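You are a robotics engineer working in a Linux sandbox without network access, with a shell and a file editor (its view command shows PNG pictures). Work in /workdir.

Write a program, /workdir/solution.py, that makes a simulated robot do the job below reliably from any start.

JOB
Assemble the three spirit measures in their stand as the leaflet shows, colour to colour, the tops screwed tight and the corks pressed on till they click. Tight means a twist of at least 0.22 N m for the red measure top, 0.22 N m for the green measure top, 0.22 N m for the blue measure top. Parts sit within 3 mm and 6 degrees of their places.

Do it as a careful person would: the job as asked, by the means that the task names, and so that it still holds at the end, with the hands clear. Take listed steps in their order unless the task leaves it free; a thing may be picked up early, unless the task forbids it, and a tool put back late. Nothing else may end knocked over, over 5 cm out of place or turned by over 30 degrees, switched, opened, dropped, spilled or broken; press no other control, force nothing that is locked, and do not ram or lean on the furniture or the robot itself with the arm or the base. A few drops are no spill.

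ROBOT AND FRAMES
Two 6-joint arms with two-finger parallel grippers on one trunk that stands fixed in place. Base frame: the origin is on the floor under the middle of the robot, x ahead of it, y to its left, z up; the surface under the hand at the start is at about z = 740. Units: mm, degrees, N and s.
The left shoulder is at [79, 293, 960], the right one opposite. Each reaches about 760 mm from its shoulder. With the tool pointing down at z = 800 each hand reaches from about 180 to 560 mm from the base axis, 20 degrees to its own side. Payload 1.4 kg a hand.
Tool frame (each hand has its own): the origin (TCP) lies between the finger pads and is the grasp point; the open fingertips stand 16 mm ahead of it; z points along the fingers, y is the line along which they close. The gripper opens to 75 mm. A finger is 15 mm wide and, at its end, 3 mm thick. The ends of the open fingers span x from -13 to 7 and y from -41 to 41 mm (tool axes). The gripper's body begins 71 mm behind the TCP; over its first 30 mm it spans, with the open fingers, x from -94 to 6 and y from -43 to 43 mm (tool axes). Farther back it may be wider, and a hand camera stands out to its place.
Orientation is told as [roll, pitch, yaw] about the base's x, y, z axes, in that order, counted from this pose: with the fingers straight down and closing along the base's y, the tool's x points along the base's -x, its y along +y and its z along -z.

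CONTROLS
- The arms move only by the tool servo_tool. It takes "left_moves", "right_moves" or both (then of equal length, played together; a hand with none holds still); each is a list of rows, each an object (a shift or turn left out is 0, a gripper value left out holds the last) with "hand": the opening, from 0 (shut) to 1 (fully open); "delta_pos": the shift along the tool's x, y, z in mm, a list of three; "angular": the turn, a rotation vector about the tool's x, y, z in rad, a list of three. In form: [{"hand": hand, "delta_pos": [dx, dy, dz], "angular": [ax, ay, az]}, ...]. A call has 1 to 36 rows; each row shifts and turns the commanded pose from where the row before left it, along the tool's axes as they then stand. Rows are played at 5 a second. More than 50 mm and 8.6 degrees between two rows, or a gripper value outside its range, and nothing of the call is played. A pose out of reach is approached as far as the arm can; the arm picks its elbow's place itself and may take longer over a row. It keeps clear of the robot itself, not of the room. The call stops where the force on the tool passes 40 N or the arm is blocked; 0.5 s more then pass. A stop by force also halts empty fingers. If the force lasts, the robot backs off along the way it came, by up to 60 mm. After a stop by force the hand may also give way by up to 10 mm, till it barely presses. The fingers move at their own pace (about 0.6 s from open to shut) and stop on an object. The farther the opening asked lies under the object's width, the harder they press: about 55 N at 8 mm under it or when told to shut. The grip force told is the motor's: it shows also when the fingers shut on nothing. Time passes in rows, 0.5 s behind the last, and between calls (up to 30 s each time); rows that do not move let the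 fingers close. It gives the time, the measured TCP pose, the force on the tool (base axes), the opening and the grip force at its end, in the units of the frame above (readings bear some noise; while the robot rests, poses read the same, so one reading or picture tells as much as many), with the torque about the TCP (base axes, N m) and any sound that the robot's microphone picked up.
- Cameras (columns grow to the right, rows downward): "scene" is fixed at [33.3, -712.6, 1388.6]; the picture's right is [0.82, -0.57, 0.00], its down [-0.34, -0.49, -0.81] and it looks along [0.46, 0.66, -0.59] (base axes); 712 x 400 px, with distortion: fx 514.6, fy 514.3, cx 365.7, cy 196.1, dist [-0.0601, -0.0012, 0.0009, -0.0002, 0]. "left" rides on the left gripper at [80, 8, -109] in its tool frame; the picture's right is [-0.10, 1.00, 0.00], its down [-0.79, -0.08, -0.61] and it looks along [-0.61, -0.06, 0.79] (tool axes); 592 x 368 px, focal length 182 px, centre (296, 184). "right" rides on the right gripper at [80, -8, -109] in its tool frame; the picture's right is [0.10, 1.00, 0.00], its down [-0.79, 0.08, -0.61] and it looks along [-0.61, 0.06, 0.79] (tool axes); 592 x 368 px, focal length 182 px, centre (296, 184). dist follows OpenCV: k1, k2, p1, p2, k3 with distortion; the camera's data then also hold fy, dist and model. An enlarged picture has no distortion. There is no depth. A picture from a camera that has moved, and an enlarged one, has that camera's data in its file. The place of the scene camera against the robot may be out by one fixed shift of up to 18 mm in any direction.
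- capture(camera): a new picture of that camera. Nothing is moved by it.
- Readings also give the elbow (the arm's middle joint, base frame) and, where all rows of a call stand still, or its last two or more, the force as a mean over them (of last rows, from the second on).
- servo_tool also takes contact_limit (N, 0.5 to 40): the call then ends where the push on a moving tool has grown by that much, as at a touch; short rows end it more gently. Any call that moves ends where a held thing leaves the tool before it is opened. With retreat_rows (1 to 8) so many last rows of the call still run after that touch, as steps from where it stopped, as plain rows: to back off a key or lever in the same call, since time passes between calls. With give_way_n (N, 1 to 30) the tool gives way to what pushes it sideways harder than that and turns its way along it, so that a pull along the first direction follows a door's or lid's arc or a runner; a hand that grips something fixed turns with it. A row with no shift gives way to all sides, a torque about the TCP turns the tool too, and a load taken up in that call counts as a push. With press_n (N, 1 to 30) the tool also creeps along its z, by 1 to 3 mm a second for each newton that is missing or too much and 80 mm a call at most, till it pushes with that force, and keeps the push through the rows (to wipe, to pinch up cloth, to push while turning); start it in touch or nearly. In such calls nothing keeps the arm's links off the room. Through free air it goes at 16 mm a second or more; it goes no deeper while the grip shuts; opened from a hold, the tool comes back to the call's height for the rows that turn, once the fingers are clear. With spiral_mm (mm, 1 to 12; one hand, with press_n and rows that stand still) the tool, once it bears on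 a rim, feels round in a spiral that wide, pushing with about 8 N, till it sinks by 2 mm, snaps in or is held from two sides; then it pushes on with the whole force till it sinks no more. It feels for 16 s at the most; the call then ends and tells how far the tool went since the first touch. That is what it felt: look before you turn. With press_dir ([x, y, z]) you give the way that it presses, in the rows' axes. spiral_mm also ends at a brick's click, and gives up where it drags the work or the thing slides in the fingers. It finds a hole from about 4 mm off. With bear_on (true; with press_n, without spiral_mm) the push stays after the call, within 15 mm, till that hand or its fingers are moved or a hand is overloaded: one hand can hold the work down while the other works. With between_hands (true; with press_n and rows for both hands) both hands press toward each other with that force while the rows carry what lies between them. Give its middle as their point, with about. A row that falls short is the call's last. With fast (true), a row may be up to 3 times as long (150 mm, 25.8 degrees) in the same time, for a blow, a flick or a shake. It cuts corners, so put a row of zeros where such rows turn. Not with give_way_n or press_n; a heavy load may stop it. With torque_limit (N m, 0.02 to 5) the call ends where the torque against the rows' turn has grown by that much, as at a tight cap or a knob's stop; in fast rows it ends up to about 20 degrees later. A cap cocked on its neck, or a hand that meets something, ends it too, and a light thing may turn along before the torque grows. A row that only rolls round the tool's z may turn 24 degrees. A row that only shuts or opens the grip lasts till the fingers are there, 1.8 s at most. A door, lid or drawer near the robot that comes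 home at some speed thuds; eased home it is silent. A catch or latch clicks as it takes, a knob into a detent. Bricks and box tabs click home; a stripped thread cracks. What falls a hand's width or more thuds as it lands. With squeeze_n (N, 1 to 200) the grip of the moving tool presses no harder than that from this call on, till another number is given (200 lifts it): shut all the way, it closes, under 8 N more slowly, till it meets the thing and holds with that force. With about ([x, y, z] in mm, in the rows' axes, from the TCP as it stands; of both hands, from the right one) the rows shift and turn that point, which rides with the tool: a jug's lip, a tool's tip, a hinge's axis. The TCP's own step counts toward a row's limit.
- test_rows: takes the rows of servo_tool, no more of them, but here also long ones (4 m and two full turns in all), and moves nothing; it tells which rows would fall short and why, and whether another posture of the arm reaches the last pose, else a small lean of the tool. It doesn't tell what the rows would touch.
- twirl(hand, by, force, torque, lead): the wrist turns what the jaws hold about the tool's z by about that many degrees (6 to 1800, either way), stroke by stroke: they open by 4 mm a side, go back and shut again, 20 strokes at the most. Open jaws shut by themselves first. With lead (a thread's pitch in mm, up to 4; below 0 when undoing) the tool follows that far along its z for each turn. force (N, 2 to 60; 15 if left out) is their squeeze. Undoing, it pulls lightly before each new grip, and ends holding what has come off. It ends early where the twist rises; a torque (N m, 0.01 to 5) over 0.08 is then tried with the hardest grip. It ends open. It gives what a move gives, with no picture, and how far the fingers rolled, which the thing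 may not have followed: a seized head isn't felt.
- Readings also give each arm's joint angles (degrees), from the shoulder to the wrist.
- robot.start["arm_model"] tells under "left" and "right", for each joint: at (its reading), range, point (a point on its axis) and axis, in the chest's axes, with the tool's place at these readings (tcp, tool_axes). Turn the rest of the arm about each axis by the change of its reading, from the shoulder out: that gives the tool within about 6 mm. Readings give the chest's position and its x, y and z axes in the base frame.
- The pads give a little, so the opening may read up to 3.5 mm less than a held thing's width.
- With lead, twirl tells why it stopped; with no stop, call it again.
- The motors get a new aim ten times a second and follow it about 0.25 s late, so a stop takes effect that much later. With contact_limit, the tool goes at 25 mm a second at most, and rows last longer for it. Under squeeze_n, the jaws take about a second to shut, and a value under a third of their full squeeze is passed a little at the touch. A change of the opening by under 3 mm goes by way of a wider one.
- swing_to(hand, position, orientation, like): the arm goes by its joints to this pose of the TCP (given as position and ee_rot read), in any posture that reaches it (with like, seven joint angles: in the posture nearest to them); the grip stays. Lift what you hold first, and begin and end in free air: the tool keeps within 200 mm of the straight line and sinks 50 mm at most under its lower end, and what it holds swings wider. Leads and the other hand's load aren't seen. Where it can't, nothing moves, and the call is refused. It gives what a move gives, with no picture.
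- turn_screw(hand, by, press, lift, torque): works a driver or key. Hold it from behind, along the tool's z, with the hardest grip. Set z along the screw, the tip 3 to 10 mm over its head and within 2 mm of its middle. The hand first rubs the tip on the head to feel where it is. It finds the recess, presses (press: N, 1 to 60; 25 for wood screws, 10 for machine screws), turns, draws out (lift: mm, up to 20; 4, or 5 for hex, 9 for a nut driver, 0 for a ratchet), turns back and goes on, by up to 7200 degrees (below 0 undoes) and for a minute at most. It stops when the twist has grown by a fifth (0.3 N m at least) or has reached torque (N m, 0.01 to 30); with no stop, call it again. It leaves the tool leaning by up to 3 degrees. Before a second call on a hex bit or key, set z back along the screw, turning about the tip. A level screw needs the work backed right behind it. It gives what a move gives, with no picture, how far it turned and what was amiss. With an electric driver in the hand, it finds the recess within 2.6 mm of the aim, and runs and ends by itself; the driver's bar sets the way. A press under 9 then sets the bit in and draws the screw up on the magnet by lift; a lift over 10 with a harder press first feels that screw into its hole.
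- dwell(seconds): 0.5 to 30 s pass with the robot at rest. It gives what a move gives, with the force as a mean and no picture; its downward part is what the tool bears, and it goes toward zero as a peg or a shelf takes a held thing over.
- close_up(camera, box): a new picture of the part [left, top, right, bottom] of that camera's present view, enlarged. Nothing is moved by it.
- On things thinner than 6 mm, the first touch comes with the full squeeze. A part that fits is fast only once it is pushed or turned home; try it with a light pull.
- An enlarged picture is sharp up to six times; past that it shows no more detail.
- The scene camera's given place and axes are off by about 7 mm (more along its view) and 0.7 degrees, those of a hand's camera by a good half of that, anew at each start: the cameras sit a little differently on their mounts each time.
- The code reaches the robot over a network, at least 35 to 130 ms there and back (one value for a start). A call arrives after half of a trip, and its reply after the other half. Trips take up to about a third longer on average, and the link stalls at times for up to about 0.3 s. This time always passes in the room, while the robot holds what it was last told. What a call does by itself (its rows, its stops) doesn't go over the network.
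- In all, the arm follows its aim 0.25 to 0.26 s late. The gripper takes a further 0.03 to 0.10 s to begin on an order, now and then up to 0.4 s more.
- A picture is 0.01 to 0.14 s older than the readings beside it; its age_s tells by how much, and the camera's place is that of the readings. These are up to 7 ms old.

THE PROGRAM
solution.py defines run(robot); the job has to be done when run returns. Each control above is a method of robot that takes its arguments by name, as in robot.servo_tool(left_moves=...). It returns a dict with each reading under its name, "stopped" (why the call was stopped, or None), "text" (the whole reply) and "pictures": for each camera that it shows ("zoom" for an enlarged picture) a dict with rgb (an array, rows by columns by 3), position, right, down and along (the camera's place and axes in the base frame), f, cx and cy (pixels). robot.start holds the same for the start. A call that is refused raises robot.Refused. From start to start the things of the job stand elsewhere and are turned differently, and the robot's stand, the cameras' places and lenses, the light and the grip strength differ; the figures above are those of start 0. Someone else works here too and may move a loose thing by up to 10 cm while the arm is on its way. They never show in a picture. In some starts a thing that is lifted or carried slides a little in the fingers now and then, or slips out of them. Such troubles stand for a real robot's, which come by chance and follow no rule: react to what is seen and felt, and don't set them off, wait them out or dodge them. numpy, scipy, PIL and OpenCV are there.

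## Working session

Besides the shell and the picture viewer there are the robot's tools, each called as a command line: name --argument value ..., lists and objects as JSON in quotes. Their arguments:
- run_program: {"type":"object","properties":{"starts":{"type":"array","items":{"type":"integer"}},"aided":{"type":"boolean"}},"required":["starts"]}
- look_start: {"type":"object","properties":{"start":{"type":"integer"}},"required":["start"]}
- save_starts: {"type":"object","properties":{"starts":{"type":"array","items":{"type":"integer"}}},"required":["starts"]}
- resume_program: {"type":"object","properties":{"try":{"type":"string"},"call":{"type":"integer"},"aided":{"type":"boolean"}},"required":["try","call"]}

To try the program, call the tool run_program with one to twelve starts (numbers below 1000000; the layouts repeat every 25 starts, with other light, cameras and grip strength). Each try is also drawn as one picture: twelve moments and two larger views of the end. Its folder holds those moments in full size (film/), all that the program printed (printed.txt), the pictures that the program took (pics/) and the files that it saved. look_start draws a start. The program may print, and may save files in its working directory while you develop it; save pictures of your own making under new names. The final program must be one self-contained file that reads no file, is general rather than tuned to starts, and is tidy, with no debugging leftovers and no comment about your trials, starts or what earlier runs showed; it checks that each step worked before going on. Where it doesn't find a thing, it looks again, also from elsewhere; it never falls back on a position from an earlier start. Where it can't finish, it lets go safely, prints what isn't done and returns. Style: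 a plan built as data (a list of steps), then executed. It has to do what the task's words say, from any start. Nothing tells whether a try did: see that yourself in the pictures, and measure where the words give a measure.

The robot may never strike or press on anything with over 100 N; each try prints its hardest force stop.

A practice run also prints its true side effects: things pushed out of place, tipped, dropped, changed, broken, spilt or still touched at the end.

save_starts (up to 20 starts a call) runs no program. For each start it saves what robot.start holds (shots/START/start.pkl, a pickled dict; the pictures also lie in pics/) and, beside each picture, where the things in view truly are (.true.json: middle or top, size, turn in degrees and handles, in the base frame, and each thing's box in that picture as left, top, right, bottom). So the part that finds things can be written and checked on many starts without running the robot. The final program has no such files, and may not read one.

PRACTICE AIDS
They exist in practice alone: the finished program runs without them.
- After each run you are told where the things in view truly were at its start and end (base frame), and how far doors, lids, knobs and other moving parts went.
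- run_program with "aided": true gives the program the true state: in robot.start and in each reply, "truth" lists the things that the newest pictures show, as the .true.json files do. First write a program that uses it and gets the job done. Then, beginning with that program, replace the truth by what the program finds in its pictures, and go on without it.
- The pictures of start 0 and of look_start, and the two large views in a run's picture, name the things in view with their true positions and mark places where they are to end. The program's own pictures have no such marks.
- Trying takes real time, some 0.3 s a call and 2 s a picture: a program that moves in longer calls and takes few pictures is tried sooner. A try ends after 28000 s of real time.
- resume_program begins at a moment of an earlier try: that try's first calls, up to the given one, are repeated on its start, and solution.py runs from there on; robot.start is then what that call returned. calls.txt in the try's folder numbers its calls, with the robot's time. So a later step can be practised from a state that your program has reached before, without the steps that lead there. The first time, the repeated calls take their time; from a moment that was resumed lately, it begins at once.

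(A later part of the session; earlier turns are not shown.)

```bash
cd /workdir; cat dev/k_fit.py dev/l_main.py dev/dbg.py
```

```text
# ---------------------------------------------------------------- putting the measures together
AIM_WITHIN = {'body': 0.7, 'spool': 0.4, 'glass': 0.8, 'top': 0.4, 'cork': 0.5}
CHAMFER = {'body': 2.2, 'spool': 1.2, 'glass': 2.0, 'top': 1.2, 'cork': 1.5}      # how deep the way in is narrowest
RESTS_OVER = {'top': 4.2, 'cork': 2.5}       # above home, before it is screwed or pressed
SETTLES = {'body': 4.0, 'spool': 4.0, 'glass': 1.8}      # from so high above home it goes down by itself
BIASES = (0.0, -0.7, 0.7, 0.0, -1.4, 1.4)    # where to try along the line of sight, which a picture tells least well
IN_STAND = (4, 4, 3, 0.5, 0.5, 2)
TIGHT = 0.42                                 # N m beyond the joints' friction; 0.22 is asked for


class Fitter(Handler):
    """Puts the parts in place, screws the tops and presses the corks."""

    def __init__(self, robot):
        super().__init__(robot)
        self.base = Pose()                   # the frame of the measure worked on, as it was last seen
        self.rod_offset = np.zeros(3)        # of the rod's tip from the axis of the glass round it

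    def see_pocket(self, arm, colour):
        pocket = self.room.pocket(colour)
        view = self.look(arm, pocket(block(45, 50, -5, 12)))
        view.screens = [screen for screen in view.screens if screen[0] is not STAND]
        fit = locate(view, STAND, self.room.stand, (4, 4, 3, 0.5, 0.5, 1), 6)
        P('   stand sup %.2f' % fit.support, fit.pose.t - self.room.stand.t, np.degrees(rotlog(fit.pose.R @ self.room.stand.R.T))) #D
        if fit.support < SEEN:
            raise Stuck('the stand is not seen')
        return fit.pose * self.room.stand.inv() * pocket

    def see_base(self, arm, part):
        """The frame of the part's measure, on the floor of its pocket, as told by what the part goes onto."""
        if part.kind == 'body':
            return self.see_pocket(arm, part.colour)
        under = self.room.parts[{'top': 'glass', 'cork': 'top'}.get(part.kind, 'body'), part.colour]
        if part.kind == 'glass':      # the glass hides much of the body, so the stand has to tell how far off it is
            inside = upright(self.room.pocket(part.colour).inv() * under.pose)
            expected = self.see_pocket(arm, part.colour) * Pose(inside.R, inside.t * [0.7, 0.7, 0])
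            fit = self.see(arm, under, expected, (1.5, 1.5, 0.02, 0.3, 0.3, 2), 3, [(10, BOSS + 5)])
        else:
            spans = [(15, BOSS + 5), (under.height - 25, np.inf)] if part.kind == 'spool' else [(0, np.inf)]
            fit = self.see(arm, under, under.pose, IN_STAND, 7, spans)
        if fit.support < SEEN:
            raise Stuck(f'the {under} is not seen in its place')
        return fit.pose.nudged(self.rod_offset * (part.kind == 'top')) * Pose(t=-UP * seat(under)[0])

    def see_rod(self, arm, top):
        """The glass has some play round the rod, so the rod's tip is looked for by itself."""
        self.rod_offset = np.zeros(3)
        expected = self.see_base(arm, top) * Pose(t=UP * seat(top)[1])
        view = self.look(arm, expected(block(6, 6, -9, 1)), self.room.measure(top.colour)[:3])
        fit = locate(view, ROD_TIP, expected, (1.2, 1.2, 0.02, 0.1, 0.1, 0.1), 3)
        P('   rod sup %.2f' % fit.support, fit.count, fit.pose.t - expected.t, 'ray', unit(expected.t - view.pose.t)) #D
        LOG.append(('rod', pack(view), fit.pose.R, fit.pose.t, expected.t)) #D
        if fit.support > SEEN:
            self.rod_offset = fit.pose.t - expected.t

    def see_both(self, arm):
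        """The frame of the held part's measure, and the part's own pose."""
        now = self.see_held(arm)
        self.base = self.see_base(arm, arm.held)
        return self.base, now

    def line_up(self, arm, like, bias):
        """Brings the held part to just above where a dip of the shoulder takes it in. Gives the measure's frame."""
        part, within = arm.held, AIM_WITHIN[arm.held.kind]
        for attempt in range(7):
            base, now = self.see_both(arm)
            base, slant = base.nudged(bias * unit(now.t - arm.camera().t)), arm.slant(now.t)
            goal = self.tool_for(arm, base * Pose(t=UP * seat(part)[1]), like).nudged(CHAMFER[part.kind] * np.r_[slant, 0])
            place = goal * arm.grasp
            shift, turn = place.t - now.t, np.degrees(rotlog(place.R @ now.R.T))
            turn = np.linalg.norm(turn if part.kind == 'body' else turn[:2])
            miss = np.linalg.norm(shift[:2] - slant * shift[2])
            P('  align', shift[:2] - slant * shift[2], 'gap %.1f' % -shift[2], np.degrees(rotlog(place.R @ now.R.T))) #D
            gone_in = shift[2] > 1.7 and np.linalg.norm(shift[:2]) < 2.5 and part.kind != 'body'
            if gone_in or (miss < within * (1 + 0.15 * attempt) and -7 < shift[2] < -0.5 and turn < 2.2 + 0.1 * attempt):
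                return base
            hover = 4.0 * np.r_[slant, 1]
            if np.linalg.norm(shift + hover) > 5 or turn > 3:
                self.shift(arm, goal.nudged(hover + UP), 40)
            elif shift[2] > -0.5:
                arm.dip(-4, now.t)
            slack = (0.5 * within, 1.8, 1.0, 1.0 if part.kind == 'body' else 5.0)
            arm.settle(goal.nudged(hover), place.t + hover, slack, 12, slant, place.t[2])
        raise Stuck(f'the {part} could not be lined up')

    def height(self, arm):
        base, now = self.see_both(arm)
        P('  at', base.inv()(now.t) - UP * seat(arm.held)[0], 'tilt %.1f' % angle_between(base.axis, now.axis), 'F', arm.reply[arm.side + '_contact_force']) #D
        return base.inv()(now.t)[2]

    def insert(self, arm, like):
        """Tries the held part on, lightly, till it is seen to have gone in and down."""
        part, entry = arm.held, seat(arm.held)[1]
        inside = -0.6 if part.kind == 'body' else -1.7
        untried, tried = list(BIASES), []
        while untried and len(tried) < 8:
            tried.append(untried.pop(0))
            base = self.line_up(arm, like, tried[-1])
            point = (arm.tool() * arm.grasp).t
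            arm.dip(max(base.inv()(point)[2] - entry + 6, 1), point)
            over = self.height(arm) - entry
            if inside < over < -0.9:
                arm.dip(7, point)
                over = self.height(arm) - entry
            P('  DIP', part.kind, 'bias %.1f over %.1f' % (tried[-1], over), 'IN' if over < inside else 'MISS') #D
            if over >= inside:
                arm.dip(-5, point)
            elif self.lower(arm, base, like):
                return
            else:
                P('  NOT DOWN') #D
                self.shift(arm, self.tool_for(arm, base * Pose(t=UP * (entry + 5)), like), 30)
            told = max(over / unit(point - arm.camera().t)[2], -2.5)      # a touch too high tells the bias
            if over > 0.3 and min(abs(told - bias) for bias in tried) > 0.5:
                untried.insert(0, told)
        raise Stuck(f'the {part} does not go in')

    def lower(self, arm, base, like):
        """Takes the held part straight down, pressing a little more each time. Whether it got there."""
        part = arm.held
        rest = seat(part)[0] + RESTS_OVER.get(part.kind, 0)
        for deeper in (0.5, 2, 4, 7):
            if deeper > 0.5 or base.inv()((arm.tool() * arm.grasp).t)[2] > rest + 1.5:
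                self.shift(arm, self.tool_for(arm, base * Pose(t=UP * (rest - deeper)), like), 30, free=False)
            over = self.height(arm) - rest
            if over < 1.3:
                break
        return over < SETTLES.get(part.kind, 1.3)

    def press(self, arm):
        """Pushes the held cork down, a little harder each time, till it clicks."""
        q = arm.links.copy()
        for push in (3, 5, 7, 10, 13, 16):
            if 'snap' not in arm.heard:
                arm.play([q + arm.friction.lag(q, 0) + arm.strain(q, arm.grasp.t, push)] * 4)
                P('  press', push, rd(arm)) #D
        arm.relax()
        if 'snap' not in arm.heard and self.height(arm) > seat(arm.held)[0] + 0.7:
            raise Stuck(f'the {arm.held} does not click')

    def sits(self, arm, part, slack=0.0):
        """Whether a part is seen in its place; notes its pose."""
        fit = self.see(arm, part, part.pose, (3, 3, 3, 2, 2, 3), 6, [(0, BOSS + 5 if part.kind == 'body' else np.inf)])
        if fit.support < SEEN:
            return False
        inside = self.see_base(arm, part).inv() * fit.pose
        off, tilt = inside.t - UP * seat(part)[0], angle_between(inside.axis, UP)
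        P('  SITS', part, off, 'tilt %.1f' % tilt) #D
        part.pose = self.room.pocket(part.colour) * inside
        highest = 1.6 + slack + RESTS_OVER['top'] * (part.kind == 'top')
        return np.linalg.norm(off[:2]) < 3 + slack and -2 - slack < off[2] < highest and tilt < 3.5

    def fit(self, kind, colour):
        part = self.room.parts[kind, colour]
        if part.place == 'unknown':
            self.free_hands()
            self.find(part)
        if part.place == 'stand':
            if self.sits_from_afar(part):
                return
            part.place = 'table'
        arm = self.fetch(part)
        P('FIT', part, arm.reply['clock']) #D
        like = self.planner.fitting_pose(arm)
        part.failed.append(like)
        self.go(arm, like.nudged(UP * (seat(part)[2] - seat(part)[0])))
        arm.heard.clear()
        if kind == 'top':
            self.see_rod(arm, part)
        if kind == 'glass':
            self.shift(arm, self.tool_for(arm, self.see_both(arm)[0] * Pose(t=UP * (BOSS + HOVER)), like), 50)
        self.insert(arm, like)
        if kind == 'cork':
            self.press(arm)
        part.failed.pop()
        self.let_go(arm, 'stand')
        sits = self.sits(arm, part)
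        self.withdraw(arm, part)
        if not sits:
            raise Stuck(f'the {part} does not sit in its place')

    def sits_from_afar(self, part, slack=0.5):
        arm, eyes = self.nearer(part.pose.t), []
        for _ in range(3):
            self.watch(arm, part.pose(part.block(0, 50)), (190, 230), eyes, (14, 27, 40))
            eyes.append(arm.camera().t)
            if self.sits(arm, part, slack):
                return True
        return False

    def see_top(self, arm, top):
        """Notes where the top stands; gives the gap between it and its glass."""
        fit = self.see(arm, top, top.pose, (4, 4, 3, 1, 1, 3), 7)
        if fit.support < SEEN or angle_between(fit.pose.axis, UP) > 5:
            raise Stuck(f'the {top} is not seen upright in its place')
        top.pose = Pose(t=fit.pose.t)
        return self.see_base(arm, top).inv()(fit.pose.t)[2] - seat(top)[0]

    def arc(self, arm, start, axis, degrees, sink=0.0):
        """The joint path that turns the tool clockwise about an upright axis."""
        shares = eased(int(abs(degrees) / 7.5) + 1)
        return [arm.joints(start.nudged(-UP * sink * share, -UP * np.radians(degrees * share), axis)) for share in shares]

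    def tighten(self, arm, top, degrees, idle):
        """Turns on in small steps and feels for the twist. Gives the twist beyond the idle readings."""
        start, angle, twist = arm.tool(), 0.0, 0.0
        while angle < degrees and twist < TIGHT:
            angle += 9.0 if twist < 0.1 else 3.0
            arm.follow(self.arc(arm, start, top.pose.t, angle, 1.0)[-1:], 2, False)
            twist = arm.twist() - (np.median(idle) if idle else 0.15)
            idle += [arm.twist()] if twist < 0.08 else []
            P('    turn %.0f twist %.2f' % (angle, twist), rd(arm)) #D
            if arm.reply['stopped']:
                break
        return twist

    def screw(self, colour):
        """Screws a top down stroke by stroke: with a light grip while it runs free, with a firm one at the end."""
        top = self.room.parts['top', colour]
        arm, hold, first, last = self.planner.screwing(top)
        P('SCREW', colour, arm.side, 'lean %.0f' % np.degrees(np.arccos(-hold.pose.axis[2])), first, last, arm.reply['clock']) #D
        stroke, run, idle, twists = first - last, 0.0, [], []

        def grip_at(heading):
            return Pose(t=top.pose.t) * turned(heading) * hold.pose

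        self.go(arm, grip_at(first).nudged(UP * 40), hold.width + 16)
        self.see_top(arm, top)
        self.shift(arm, grip_at(first), 60)
        while max(twists, default=0) < TIGHT and sum(twist > 0.3 for twist in twists) < 3:
            gap = self.see_top(arm, top)
            P('  STROKE run %.0f gap %.2f' % (run, gap), grip_at(first).t - arm.tool().t) #D
            if run > 2600:
                raise Stuck(f'the {top} does not get tight')
            if np.linalg.norm(grip_at(first)(PAD) - arm.tool()(PAD)) > 1.2:
                arm.settle(grip_at(first), grip_at(first)(PAD), (0.6, 0.8, 1.0, 3.0), 4)
            near = gap < 1.4 or run > 780
            arm.grip(0, squeeze_n=50 if near else 6)
            arm.wait(3)
            if not arm.grips(hold.width):
                raise Stuck(f'the fingers missed the {top}')
            if near:
                twists.append(self.tighten(arm, top, stroke, idle))
            else:
                arm.follow(self.arc(arm, arm.tool(), top.pose.t, stroke, 1.3), free=False)
                idle.append(arm.twist())
                P('    end', rd(arm)) #D
            run += stroke
            arm.grip(hold.width + 16)
            if arm.adrift:
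                arm.swing(arm.q)
            done = np.degrees(rotlog(grip_at(first).R @ arm.tool().R.T)[2])
            arm.follow(self.arc(arm, grip_at(first - done), top.pose.t, -done))
        gap = self.see_top(arm, top)
        P('  TIGHT', twists, 'gap %.2f' % gap) #D
        self.withdraw(arm, top)
        if gap > 1.2:
            raise Stuck(f'the {top} has jammed before it was down')

    def inspect(self, colour):
        """Looks once more whether a measure stands in its pocket with its cork on."""
        for kind in ('body', 'cork'):
            if not self.sits_from_afar(self.room.parts[kind, colour], 1.5):
                raise Stuck(f'the {colour} {kind} is not seen in its place')

    def on_thread(self, arm):
        """Whether the held top is so far down on its rod that lifting it would lift the measure."""
        x, y, z = self.base.inv()((arm.tool() * arm.grasp).t)
        return np.hypot(x, y) < 3 and z < seat(arm.held)[1] - 1.7

    def recover(self):
        """After a step has gone wrong: opens an empty hand and lifts the hand clear."""
        arm = self.active
        if arm is None:
            return
        arm.relax()
        arm.troubles += 1
        if arm.held and arm.gap < max(arm.width - 9, 2.5):
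            arm.held.pose, arm.held.place, arm.held = arm.tool() * arm.grasp, 'unknown', None
        if arm.held and arm.held.kind == 'top' and self.on_thread(arm):
            self.let_go(arm, 'stand')
        elif not arm.held:
            arm.grip(min(arm.gap + 14, OPEN))
        up = raised(arm, arm.tool(), min(arm.tool().t[2] + 90, 920))
        if up:
            arm.move(up, 50)

    def clear(self):
        """Sets down what is still held, and takes the hands away."""
        self.free_hands()
        if self.active:
            self.go(self.active, parking(self.active.side))


# ---------------------------------------------------------------- the job
def plan():
    """The steps in the leaflet's order: (title, what it needs, what it gives, method, arguments)."""
    steps = [('finding the stand and the parts', None, 'map', 'survey', ()),
             ('fetching the parts that would be shut in', 'map', 'room', 'make_room', ())]
    last = dict.fromkeys(COLOURS, 'map')
    for kind, colour in itertools.product(KINDS, COLOURS):
        steps.append((f'fitting the {kind} of the {colour} measure', last[colour], (kind, colour), 'fit', (kind, colour)))
        last[colour] = kind, colour
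        if kind == 'top':
            steps.append((f'screwing the {colour} top tight', last[colour], ('twist', colour), 'screw', (colour,)))
            last[colour] = 'twist', colour
    steps += [(f'checking the {colour} measure', last[colour], ('check', colour), 'inspect', (colour,)) for colour in COLOURS]
    return steps + [('taking the hands away', None, 'clear', 'clear', ())]


def attempt(job, method, arguments, tries=6):
    """Runs a step till it has worked. Gives None, or what went wrong last."""
    for _ in range(tries):
        try:
            checkpoint(job, '%s %s' % (method, arguments)) #D
            return getattr(job, method)(*arguments)
        except (Stuck, job.robot.Refused) as error:
            trouble = error
            P('TROUBLE', error, job.active and job.active.reply['clock']) #D
            job.recover()
    return trouble


def run(robot):
    robot = Counted(robot) #D
    job, steps, done = Fitter(robot), plan(), {None}
    if 'STATE' in globals(): restore(job, STATE); k = ['%s %s' % s[3:] for s in steps].index(STATE['label']); done |= {s[2] for s in steps[:k]}; steps = steps[k:][:globals().get('STEPS', 99)] #D
    for title, needs, gives, method, arguments in steps:
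        trouble = attempt(job, method, arguments) if needs in done else 'an earlier step failed'
        if trouble:
            print(f'Not done: {title} ({trouble}).')
        else:
            done.add(gives)
        dump() #D
    if all(('check', colour) in done for colour in COLOURS):
        print('The three measures are assembled.')
    P('END', job.active.reply['clock'], robot.n) #D

import pickle,time,base64,zlib
np.set_printoptions(precision=2,suppress=True,linewidth=190)
OUT=open('out.txt','w'); LOG=[]
def P(*a): print(*a,file=OUT,flush=True)
def pack(v): return dict(jpg=cv2.imencode('.jpg',v.rgb,[1,96,cv2.IMWRITE_JPEG_SAMPLING_FACTOR,cv2.IMWRITE_JPEG_SAMPLING_FACTOR_444])[1],R=v.pose.R,t=v.pose.t,f=v.f,c=v.centre+0.5)
def dump(): pickle.dump(LOG,open('log.pkl','wb'))
class Counted:
    def __init__(s,robot,n=0): s.robot,s.n,s.start,s.Refused=robot,n,robot.start,robot.Refused
    def __getattr__(s,name):
        f=getattr(s.robot,name)
        def call(**k):
            s.n+=1
            return f(**k)
        return call
def _p(p): return None if p is None else (p.R.tolist(),p.t.tolist())
def _u(p): return None if p is None else Pose(*p)
def checkpoint(job,label):
    n=job.arms['left'].robot.n
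    st=dict(n=n,label=label,surveyed=job.room.surveyed,active=job.active and job.active.side,stand=_p(job.room.stand),labels=job.room.labels,leaflet=_p(job.room.leaflet),
        parts={k:(_p(p.pose),p.place) for k,p in job.room.parts.items()},
        arms={s:dict(offset=a.offset.tolist(),mount=_p(a.mount),band=a.friction.band.tolist(),doubt=a.friction.doubt.tolist(),links=a.links.tolist(),adrift=a.adrift,hand=a.hand,width=a.width,held=a.held and (a.held.kind,a.held.colour),grasp=_p(a.grasp),aim=a.aim.tolist()) for s,a in job.arms.items()})
    P('CHECKPOINT',n,label,'trims',sum(getattr(a,'trims',0) for a in job.arms.values())); open('state_%d.txt'%n,'w').write(repr(st))
def restore(job,st):
    r=job.room; r.stand,r.labels,r.leaflet,r.surveyed=_u(st['stand']),st['labels'],_u(st['leaflet']),True
    for k,(p,pl) in st['parts'].items(): r.parts[k].pose,r.parts[k].place=_u(p),pl
    for s,d in st['arms'].items():
        a=job.arms[s]; a.offset,a.mount,a.hand,a.grasp,a.aim=np.array(d['offset']),_u(d['mount']),d['hand'],_u(d['grasp']),np.array(d['aim'])
        if 'band' in d: a.friction.band,a.friction.doubt,a.links,a.adrift=np.array(d['band']),np.array(d['doubt']),np.array(d['links']),d['adrift']
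        a.width=d.get('width',0); a.held=d['held'] and r.parts[d['held']]
    job.active=st['active'] and job.arms[st['active']]; job.arms['left'].robot.n=st['n']
def truth(job,*names):
    r=job.arms['left'].robot.capture(camera='scene'); out=[t for n in names for t in r.get('truth',[]) if t['name']==n]
    P('    TRUTH',*['%s %s yaw %s tilt %s;'%(t['name'][-4:],t['centre'],t['yaw'],t['tilt']) for t in out]); return out
def rd(arm):
    r=arm.reply; s=arm.side
    return 'lag %s F %s T %s gap %.1f gf %.1f %s %s'%(np.degrees(arm.aim-arm.q),r[s+'_contact_force'],r[s+'_wrist_torque'],arm.gap,r[s+'_grasp_force'],r['stopped'] or '',{k:v for k,v in r.items() if 'sound' in k or 'heard' in k} or '')
```

```bash
cd /workdir; cat dev/a_kin.py dev/d_arm.py
```

```text
import itertools

import numpy as np
import cv2
from scipy import ndimage
from scipy.optimize import least_squares
from scipy.spatial import ConvexHull

# ---------------------------------------------------------------- geometry and kinematics
UP = np.array([0.0, 0.0, 1.0])
DOWN = np.diag([-1.0, 1.0, -1.0])          # tool axes with the fingers straight down
SIGN = {'left': -1.0, 'right': 1.0}
UPPER, FORE, FORE_UP, WRIST, TOOL_Z, TOOL_X, HUB = 264.0, 245.0, 60.0, 74.0, 166.3, 44.0, 20.0
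Q_MIN = np.radians([-145.0, -85.0, -85.0, -175.0, -85.0, -115.0])
Q_MAX = np.radians([145.0, 115.0, 83.0, -5.0, 85.0, 115.0])


def unit(v):
    return v / np.linalg.norm(v, axis=-1, keepdims=True)


def rotvec(v):
    return cv2.Rodrigues(np.asarray(v, float))[0]


def rotlog(R):
    w = 0.5 * np.array([R[2, 1] - R[1, 2], R[0, 2] - R[2, 0], R[1, 0] - R[0, 1]])
    s, c = np.linalg.norm(w), 0.5 * (np.trace(R) - 1)
    if s < 1e-7:
        return w if c > 0 else cv2.Rodrigues(R)[0].ravel()
    return w / s * np.arctan2(s, c)


def rot(axis, a):
    """Turn(s) about a base axis; a may be an array."""
    a = np.asarray(a, float)
    R = np.zeros(a.shape + (3, 3))
    i, j = (axis + 1) % 3, (axis + 2) % 3
    R[..., axis, axis] = 1
    R[..., i, i] = R[..., j, j] = np.cos(a)
    R[..., j, i] = np.sin(a)
    R[..., i, j] = -np.sin(a)
    return R


def tool_rot(heading, lean, roll=0.0):
    """Tool axes (columns) for fingers that lean from straight down toward a heading (degrees)."""
    return rot(2, np.radians(heading)) @ rot(1, -np.radians(lean)) @ DOWN @ rot(2, np.radians(roll))


def shoulder(side):
    return np.array([60.0, -300.0 * SIGN[side], 960.0])


def chain(side, q):
    """Joint frames for joint angles q: points, axes, TCP and tool axes."""
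    R1 = rot(2, q[0])
    R2, R3, R4 = R1 @ rot(1, q[1]), R1 @ rot(1, q[1] + q[2]), R1 @ rot(1, q[1] + q[2] + q[3])
    R5 = R4 @ rot(0, -q[4])
    R = R5 @ rot(2, -q[5]) @ DOWN
    p1 = shoulder(side)
    p2 = p1 + HUB * R1[:, 0]
    p3 = p2 + UPPER * R2[:, 2]
    p4 = p3 + FORE * R3[:, 0] + FORE_UP * R3[:, 2]
    p5 = p4 - WRIST * R4[:, 2]
    tcp = p5 + TOOL_Z * R[:, 2] + TOOL_X * R[:, 0]
    y = R1[:, 1]
    return np.array([p1, p2, p3, p4, p5, p5]), np.array([UP, y, y, y, -R4[:, 0], R[:, 2]]), tcp, R


def fk(side, q):
    return chain(side, q)[2:]


def jacobian(side, q, at=None):
    points, axes, tcp, _ = chain(side, q)
    return np.vstack([np.cross(axes, (tcp if at is None else at) - points).T, axes.T])


def ik(side, p, R):
    """Joint angles for tool poses (arrays allowed) and the slack left before the arm is straight or at a limit."""
    z = R[..., 2]
    w = p - TOOL_Z * z - TOOL_X * R[..., 0] - shoulder(side)
    q1 = np.arctan2(w[..., 1], w[..., 0])
    c, s = np.cos(q1), np.sin(q1)
    out, across = z[..., 0] * c + z[..., 1] * s, -z[..., 0] * s + z[..., 1] * c
    pitch = np.arctan2(-out, -z[..., 2])
    q5 = -np.arcsin(np.clip(across, -1, 1))
    M = np.swapaxes(rot(2, q1) @ rot(1, pitch) @ rot(0, -q5), -1, -2) @ R @ DOWN
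    q6 = -np.arctan2(M[..., 1, 0], M[..., 0, 0])
    r = np.hypot(w[..., 0], w[..., 1]) - HUB + WRIST * np.sin(pitch)
    h = w[..., 2] + WRIST * np.cos(pitch)
    d, fore = np.hypot(r, h), np.hypot(FORE, FORE_UP)
    bend = np.arccos(np.clip((d * d - UPPER ** 2 - fore ** 2) / (2 * UPPER * fore), -1, 1))
    q2 = np.arctan2(r, h) - np.arctan2(fore * np.sin(bend), UPPER + fore * np.cos(bend))
    q3 = bend - np.arctan2(FORE, FORE_UP)
    q = np.stack([q1, q2, q3, pitch - q2 - q3, q5, q6], -1)
    margin = np.degrees(np.minimum(q - Q_MIN, Q_MAX - q).min(-1))
    return q, np.minimum(UPPER + fore - d, 2 * margin)


def read_joints(side, reply):
    """Joint angles from a reply, refined by the more finely told elbow and tool places."""
    a = np.radians(reply[side + '_joint angles'])
    s = SIGN[side]
    told = np.array([s * a[0], a[1], a[3] - np.pi / 2, a[4] - np.pi / 2, s * (a[5] - np.pi / 2), s * a[6]])
    points, axes, tcp, _ = chain(side, told)
    J_elbow = np.cross(axes, points[2] - points).T * [1, 1, 0, 0, 0, 0]
    A = np.vstack([np.eye(6) / np.radians(0.04), jacobian(side, told)[:3] / 0.12, J_elbow / 0.12])
    b = np.r_[np.zeros(6), (reply[side + '_position'] - tcp) / 0.12, (reply[side + '_elbow'] - points[2]) / 0.12]
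    return told + np.linalg.lstsq(A, b, rcond=None)[0]


# ---------------------------------------------------------------- one arm
OPEN = 75.0
PAD = np.array([0.0, 0.0, 8.0])             # the point of the tool that is brought onto a part's axis
LAG = np.radians([0.45, 1.0, 1.0, 0.9, 0.78, 0.8])           # friction: how far a joint stays behind its aim
PLAY = np.radians([0.16, 0.08, 0.04, 0.03, 0.13, 0.07])      # backlash between a link and its motor
FLEX = np.radians([0.0, 0.06, -0.15, 0.55, 0.0, 0.0])        # sag of a link for each N m of its own weight
LEAST_STEP = np.radians([0.06, 0.3, 0.35, 0.28, 0.2, 0.2])   # a joint that breaks loose goes this far at least
STEP_DOUBT = np.radians([0.07, 0.18, 0.25, 0.18, 0.12, 0.12])
STIFFNESS = np.array([80.0, 80.0, 80.0, 10.0, 10.0, 10.0])   # N m for each radian between a joint and its aim


def nominal_mount(side):
    s = SIGN[side]
    right, along = unit(np.array([0.0972 * s, 0.9953, 0.0])), np.array([-0.6087, 0.0594 * s, 0.791])
    along = unit(along - right * (along @ right))
    return Pose(np.c_[right, np.cross(along, right), along], [80.0, -8.0 * s, -109.6])


def weight_torques(side, q):
    """What the arm's own weight puts on each joint, roughly, in N m."""
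    points, axes, _, R = chain(side, q)
    links = [(1.2, (points[1] + points[2]) / 2, 2), (1.0, (points[2] + points[3]) / 2, 3), (0.4, points[3], 3),
             (0.4, points[4], 4), (0.7, points[4] + 70 * R[:, 2], 6)]
    torques = np.zeros(6)
    for mass, centre, joints in links:
        torques[:joints] += mass * 9.81e-3 * (np.cross(centre - points, -UP) * axes).sum(1)[:joints]
    return torques


def between(a, b, share):
    return Pose(rotvec(share * rotlog(b.R @ a.R.T)) @ a.R, a.t + share * (b.t - a.t))


def eased(n):
    """Shares of a move of about n rows that begins and ends gently."""
    if n <= 2:
        return np.arange(1, n + 1) / n
    return np.interp(np.arange(1, n + 3), [0, 1, n, n + 2], [0, 0.5 / n, 1 - 0.7 / n, 1])


class Friction:
    """Each joint stays behind its aim by a band; the band's middle and width are learnt from every free move."""

    def __init__(self, side):
        self.side = side
        self.band = np.tile([0.0, 1.0], (6, 1))
        self.doubt = np.tile(np.diag([np.radians(0.3), 0.3]) ** 2, (6, 1, 1))

    def size(self, q):
        return LAG * (1 + [0, 0.075, 0.02, 0, 0, 0] * np.abs(weight_torques(self.side, q)))

    def lag(self, q, way):
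        return self.band[:, 0] + way * self.band[:, 1] * self.size(q)

    def blur(self, degrees):
        self.doubt[:, 0, 0] += (LAG * degrees) ** 2

    def learn(self, q, aim, way):
        nearly_straight = ik(self.side, *fk(self.side, aim))[1] < 25
        noise = 1.3 * STEP_DOUBT * (1 + 2 * nearly_straight * np.array([0, 1, 1, 1, 0, 0]))
        surprise = np.clip(aim - q - self.lag(q, way), -LAG, LAG)
        self.blur(0.06)
        self.doubt[:, 1, 1] += 0.015 ** 2
        for j in np.flatnonzero(way):
            slope = np.array([1.0, way[j] * self.size(q)[j]])
            gain = self.doubt[j] @ slope / (slope @ self.doubt[j] @ slope + noise[j] ** 2)
            self.band[j] += gain * surprise[j]
            self.doubt[j] -= np.outer(gain, slope @ self.doubt[j])


class Arm:
    """An arm with its calibration. Moves are planned joint by joint, so that friction can be made up for."""

    def __init__(self, robot, side):
        self.robot, self.side = robot, side
        self.offset, self.mount, self.friction = np.zeros(6), nominal_mount(side), Friction(side)
        self.hand, self.heard = 1.0, []
        self.held, self.grasp, self.width = None, None, 0.0      # the part in the fingers, its pose in the tool's frame
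        self.troubles = 0                                        # steps that have gone wrong with this grip
        self.links = read_joints(side, robot.start)
        self.take(robot.start)
        self.aim, self.adrift = self.q.copy(), True

    def take(self, reply):
        self.reply = reply
        self.q = read_joints(self.side, reply)
        self.links = np.clip(self.links, self.q - PLAY, self.q + PLAY)
        self.gap = reply[self.side + '_finger_gap']
        self.heard += [reply['heard']] if reply.get('heard') else []
        if reply.get('heard'): P('HEARD', reply['heard'], reply['clock']) #D

    def sag(self, q):
        return FLEX * weight_torques(self.side, q)

    def bent(self):
        """The links' angles, but for the joints' zero errors."""
        return self.links + self.sag(self.q)

    def tool(self):
        p, R = fk(self.side, self.bent() + self.offset)
        return Pose(R, p)

    def camera(self):
        return self.tool() * self.mount

    def joints(self, pose):
        q = ik(self.side, pose.t, pose.R)[0] - self.offset
        return q - self.sag(q)

    def pose_at(self, q):
        p, R = fk(self.side, q + self.sag(q) + self.offset)
        return Pose(R, p)

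    def reaches(self, R, t, slack=5.0):
        return ik(self.side, t, R)[1] > slack

    def balls(self, gap=None):
        """The hand and what it holds, as balls in the tool's frame."""
        balls = hand_points(self.side, self.gap if gap is None else gap)
        if self.held:
            own = self.held.balls()
            balls = np.vstack([balls, np.c_[self.grasp(own[:, :3]), own[:, 3]]])
        return balls

    def grips(self, width):
        return max(width - 6, 2.5) < self.gap < width + 3

    def twist(self):
        """The torque against a clockwise turn about the upright, with the joints' friction in it."""
        return self.reply[self.side + '_wrist_torque'][2]

    def play(self, aims, hands=None, **options):
        """Sends joint aims as rows. Returns why the robot stopped, or None."""
        rows, last = [], Pose(*fk(self.side, self.aim)[::-1])
        for aim, hand in zip(aims, hands or itertools.repeat(self.hand)):
            first, goal = last, Pose(*fk(self.side, aim)[::-1])
            pieces = int(max(np.linalg.norm(goal.t - last.t) / 48, np.linalg.norm(rotlog(last.R.T @ goal.R)) / 0.145)) + 1
            for i in range(pieces):
                pose = between(first, goal, (i + 1) / pieces)
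                step = last.inv() * pose
                rows.append({'delta_pos': step.t.tolist(), 'angular': rotlog(step.R).tolist(), 'hand': hand})
                last = pose
        for i in range(0, len(rows), 36):
            self.take(self.robot.servo_tool(**{self.side + '_moves': rows[i:i + 36]}, **options))
            if self.reply['stopped']:
                P('STOPPED', self.reply['stopped'], self.reply[self.side + '_contact_force']) #D
                self.aim, self.adrift = self.q.copy(), True
                self.friction.blur(0.6)
                return self.reply['stopped']
        self.aim = np.array(aims[-1])
        return None

    def strain(self, q, point, push):
        """How far the aims must lead for a downward push (N) on a point of the tool."""
        return -1e-3 * push * jacobian(self.side, q + self.offset, self.pose_at(q)(point))[2] / STIFFNESS

    def follow(self, path, rest=3, free=True, push=0.0):
        """Takes the links along a path, each aim leading by the joint's friction and backlash, and by a downward push."""
        path = np.vstack([self.links, path])
        ways, way = np.zeros_like(path), np.zeros(6)
        for k in range(len(path) - 1, 0, -1):
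            change = path[k] - path[k - 1]
            way = np.where(np.abs(change) > 1e-5, np.sign(change), way)
            ways[k] = way
        ways[:, np.ptp(path, axis=0) < 0.4 * LEAST_STEP] = 0
        ways[0] = 0.8 * ways[1]
        aims = [q + PLAY * way + self.friction.lag(q, way) + self.strain(q, PAD, push) for q, way in zip(path, ways)]
        run = np.abs(np.where(ways[1:] == ways[-1], np.diff(path, axis=0), 0).sum(0))
        way = np.where(run > np.radians(0.5), ways[-1], 0)
        self.links = np.where(way != 0, path[-1] - way, self.links)
        self.friction.blur(0.25 * np.sqrt(np.abs(path[-1] - path[0]).max()))
        stopped = self.play(aims + aims[-1:] * rest)
        if free and rest and not stopped:
            LOG.append(('lag', self.side, self.q.copy(), self.aim.copy(), way.copy(), run, self.links - path[-1], self.friction.band.copy())) #D
            self.friction.learn(self.q, self.aim, way)
        return stopped

    def line(self, goal, speed=120.0, start=None):
        """Joint path for a straight move of the tool."""
        start = start or self.tool()
        length = max(np.linalg.norm(goal.t - start.t), 250 * np.linalg.norm(rotlog(goal.R @ start.R.T)))
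        return [self.joints(between(start, goal, share)) for share in eased(int(5 * length / speed) + 1)]

    def move(self, goal, speed=120.0, **options):
        return self.follow(self.line(goal, speed), **options)

    def swing(self, aim):
        """Goes by the joints to an aim in free air, which also tells exactly where the aim is."""
        p, R = fk(self.side, aim)
        M = R @ DOWN
        angles = np.degrees([np.arctan2(M[2, 1], M[2, 2]), -np.arcsin(M[2, 0]), np.arctan2(M[1, 0], M[0, 0])])
        try:
            self.take(self.robot.swing_to(hand=self.side, position=p.tolist(), orientation=angles.tolist(),
                                          like=list(self.reply[self.side + '_joint angles'])))
        except self.robot.Refused as refusal:
            P('SWING refused', refusal) #D
            return
        self.friction.band[:, 0] = np.clip(0.5 * self.friction.band[:, 0], -0.2 * LAG, 0.2 * LAG)
        self.friction.blur(0.15)
        self.aim, self.adrift = (self.q.copy(), True) if self.reply['stopped'] else (aim, False)

    def relax(self):
        """Takes the strain off every joint where it stands."""
        return self.play([self.q + self.friction.lag(self.q, 0)] * 2)

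    def step(self, change):
        """Moves some links by a little and leaves the others stuck where they are."""
        way = np.sign(change)
        goal = self.links + change + PLAY * way
        aim = goal + self.friction.lag(goal, way)
        loose = np.where(np.abs(change) < 1.3 * LEAST_STEP, 0.4 * LEAST_STEP * way, 0)
        was = self.links.copy() #D
        if not self.play([aim + loose, aim, aim]):
            self.friction.learn(self.q, self.aim, way)
        LOG.append(('step', self.side, change, self.links - was, aim - self.q, self.friction.band.copy())) #D

    def trim(self, shift, turn, at, slack, slant):
        """A small correction of the point at, made by the few joints that can make it best. False if none would help."""
        weights = np.diag(1 / np.array([slack[0], slack[0], slack[1], *np.radians([slack[2], slack[2], slack[3]])]))
        weights[:2, 2] = -np.asarray(slant) / slack[0]
        J, want = weights @ jacobian(self.side, self.q + self.offset, at), weights @ np.r_[shift, turn]
        best, least = None, want @ want
        for mask in range(1, 64):
            used = [j for j in range(6) if mask >> j & 1]
            change = np.zeros(6)
            A = J[:, used]
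            change[used] = np.linalg.solve(A.T @ A + 300 * np.eye(len(used)), A.T @ want)
            change[used] = np.sign(change[used]) * np.maximum(np.abs(change[used]), LEAST_STEP[used])
            cost = ((J @ change - want) ** 2).sum() + 0.25 * ((A * STEP_DOUBT[used]) ** 2).sum()
            if cost < least:
                best, least = change, cost
        if best is not None:
            self.step(best)
        return best is not None

    def settle(self, goal, at=None, slack=(0.5, 1.0, 0.8, 1.5), tries=4, slant=(0, 0), floor=0.0):
        """Trims the tool to a pose near by, going by the joints' readings; stops if the point at sinks below floor.

        slack weighs what is left at the point at: level and upright shift (mm), tilt and turn (degrees).
        """
        at = goal.t if at is None else at
        for _ in range(tries):
            now = self.tool()
            point = now(goal.inv()(at))
            self.trims = getattr(self, 'trims', 0) + 1 #D
            if point[2] < floor or not self.trim(at - point, rotlog(goal.R @ now.R.T), point, slack, slant):
                break

    def slant(self, point):
        """How far a point goes sideways for each millimetre that the shoulder alone raises it."""
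        way = jacobian(self.side, self.q + self.offset, point)[:3, 1]
        return way[:2] / way[2]

    def dip(self, depth, point):
        """Lowers a point by the shoulder alone, so that no other joint slips on the way."""
        angle = -depth / jacobian(self.side, self.q + self.offset, point)[2, 1]
        shares = np.linspace(0, 1, int(abs(depth) / 2.5) + 2)[1:]
        return self.follow([self.links + np.eye(6)[1] * angle * share for share in shares], 2, False)

    def wait(self, rows):
        return self.play([self.aim] * rows)

    def grip(self, gap, **options):
        """Opens or shuts the fingers where the arm stands; without strain, so that no joint breaks loose meanwhile."""
        before, self.hand = self.hand, float(np.clip(gap / OPEN, 0, 1))
        return self.play([self.q + self.friction.lag(self.q, 0)] * 4, [before] * 2 + [self.hand] * 2, **options)

    def look(self, points=None, margin=3.0):
        """A picture of the hand's camera, enlarged to the given points."""
        wide = View(np.zeros((368, 592, 3), np.uint8), self.camera(), 181.5, 296, 184)
        if points is not None:
            u = wide.project(points)
            lo, hi = np.clip(u.min(0) - margin, 0, wide.size), np.clip(u.max(0) + margin, 0, wide.size)
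            half = np.maximum((hi - lo) / 2, wide.size / 12.2)
            middle = np.clip((lo + hi) / 2, half, wide.size - half)
        if points is None or (half / wide.size).max() > 0.42:
            shot = self.robot.capture(camera=self.side)['pictures'][self.side]
        else:
            box = np.rint(np.r_[middle - half, middle + half]).astype(int).tolist()
            shot = self.robot.close_up(camera=self.side, box=box)['pictures']['zoom']
        return View(shot['rgb'], wide.pose, shot['f'], shot['cx'], shot['cy'], [(hand_shape(self.gap)[1], self.tool())])
```

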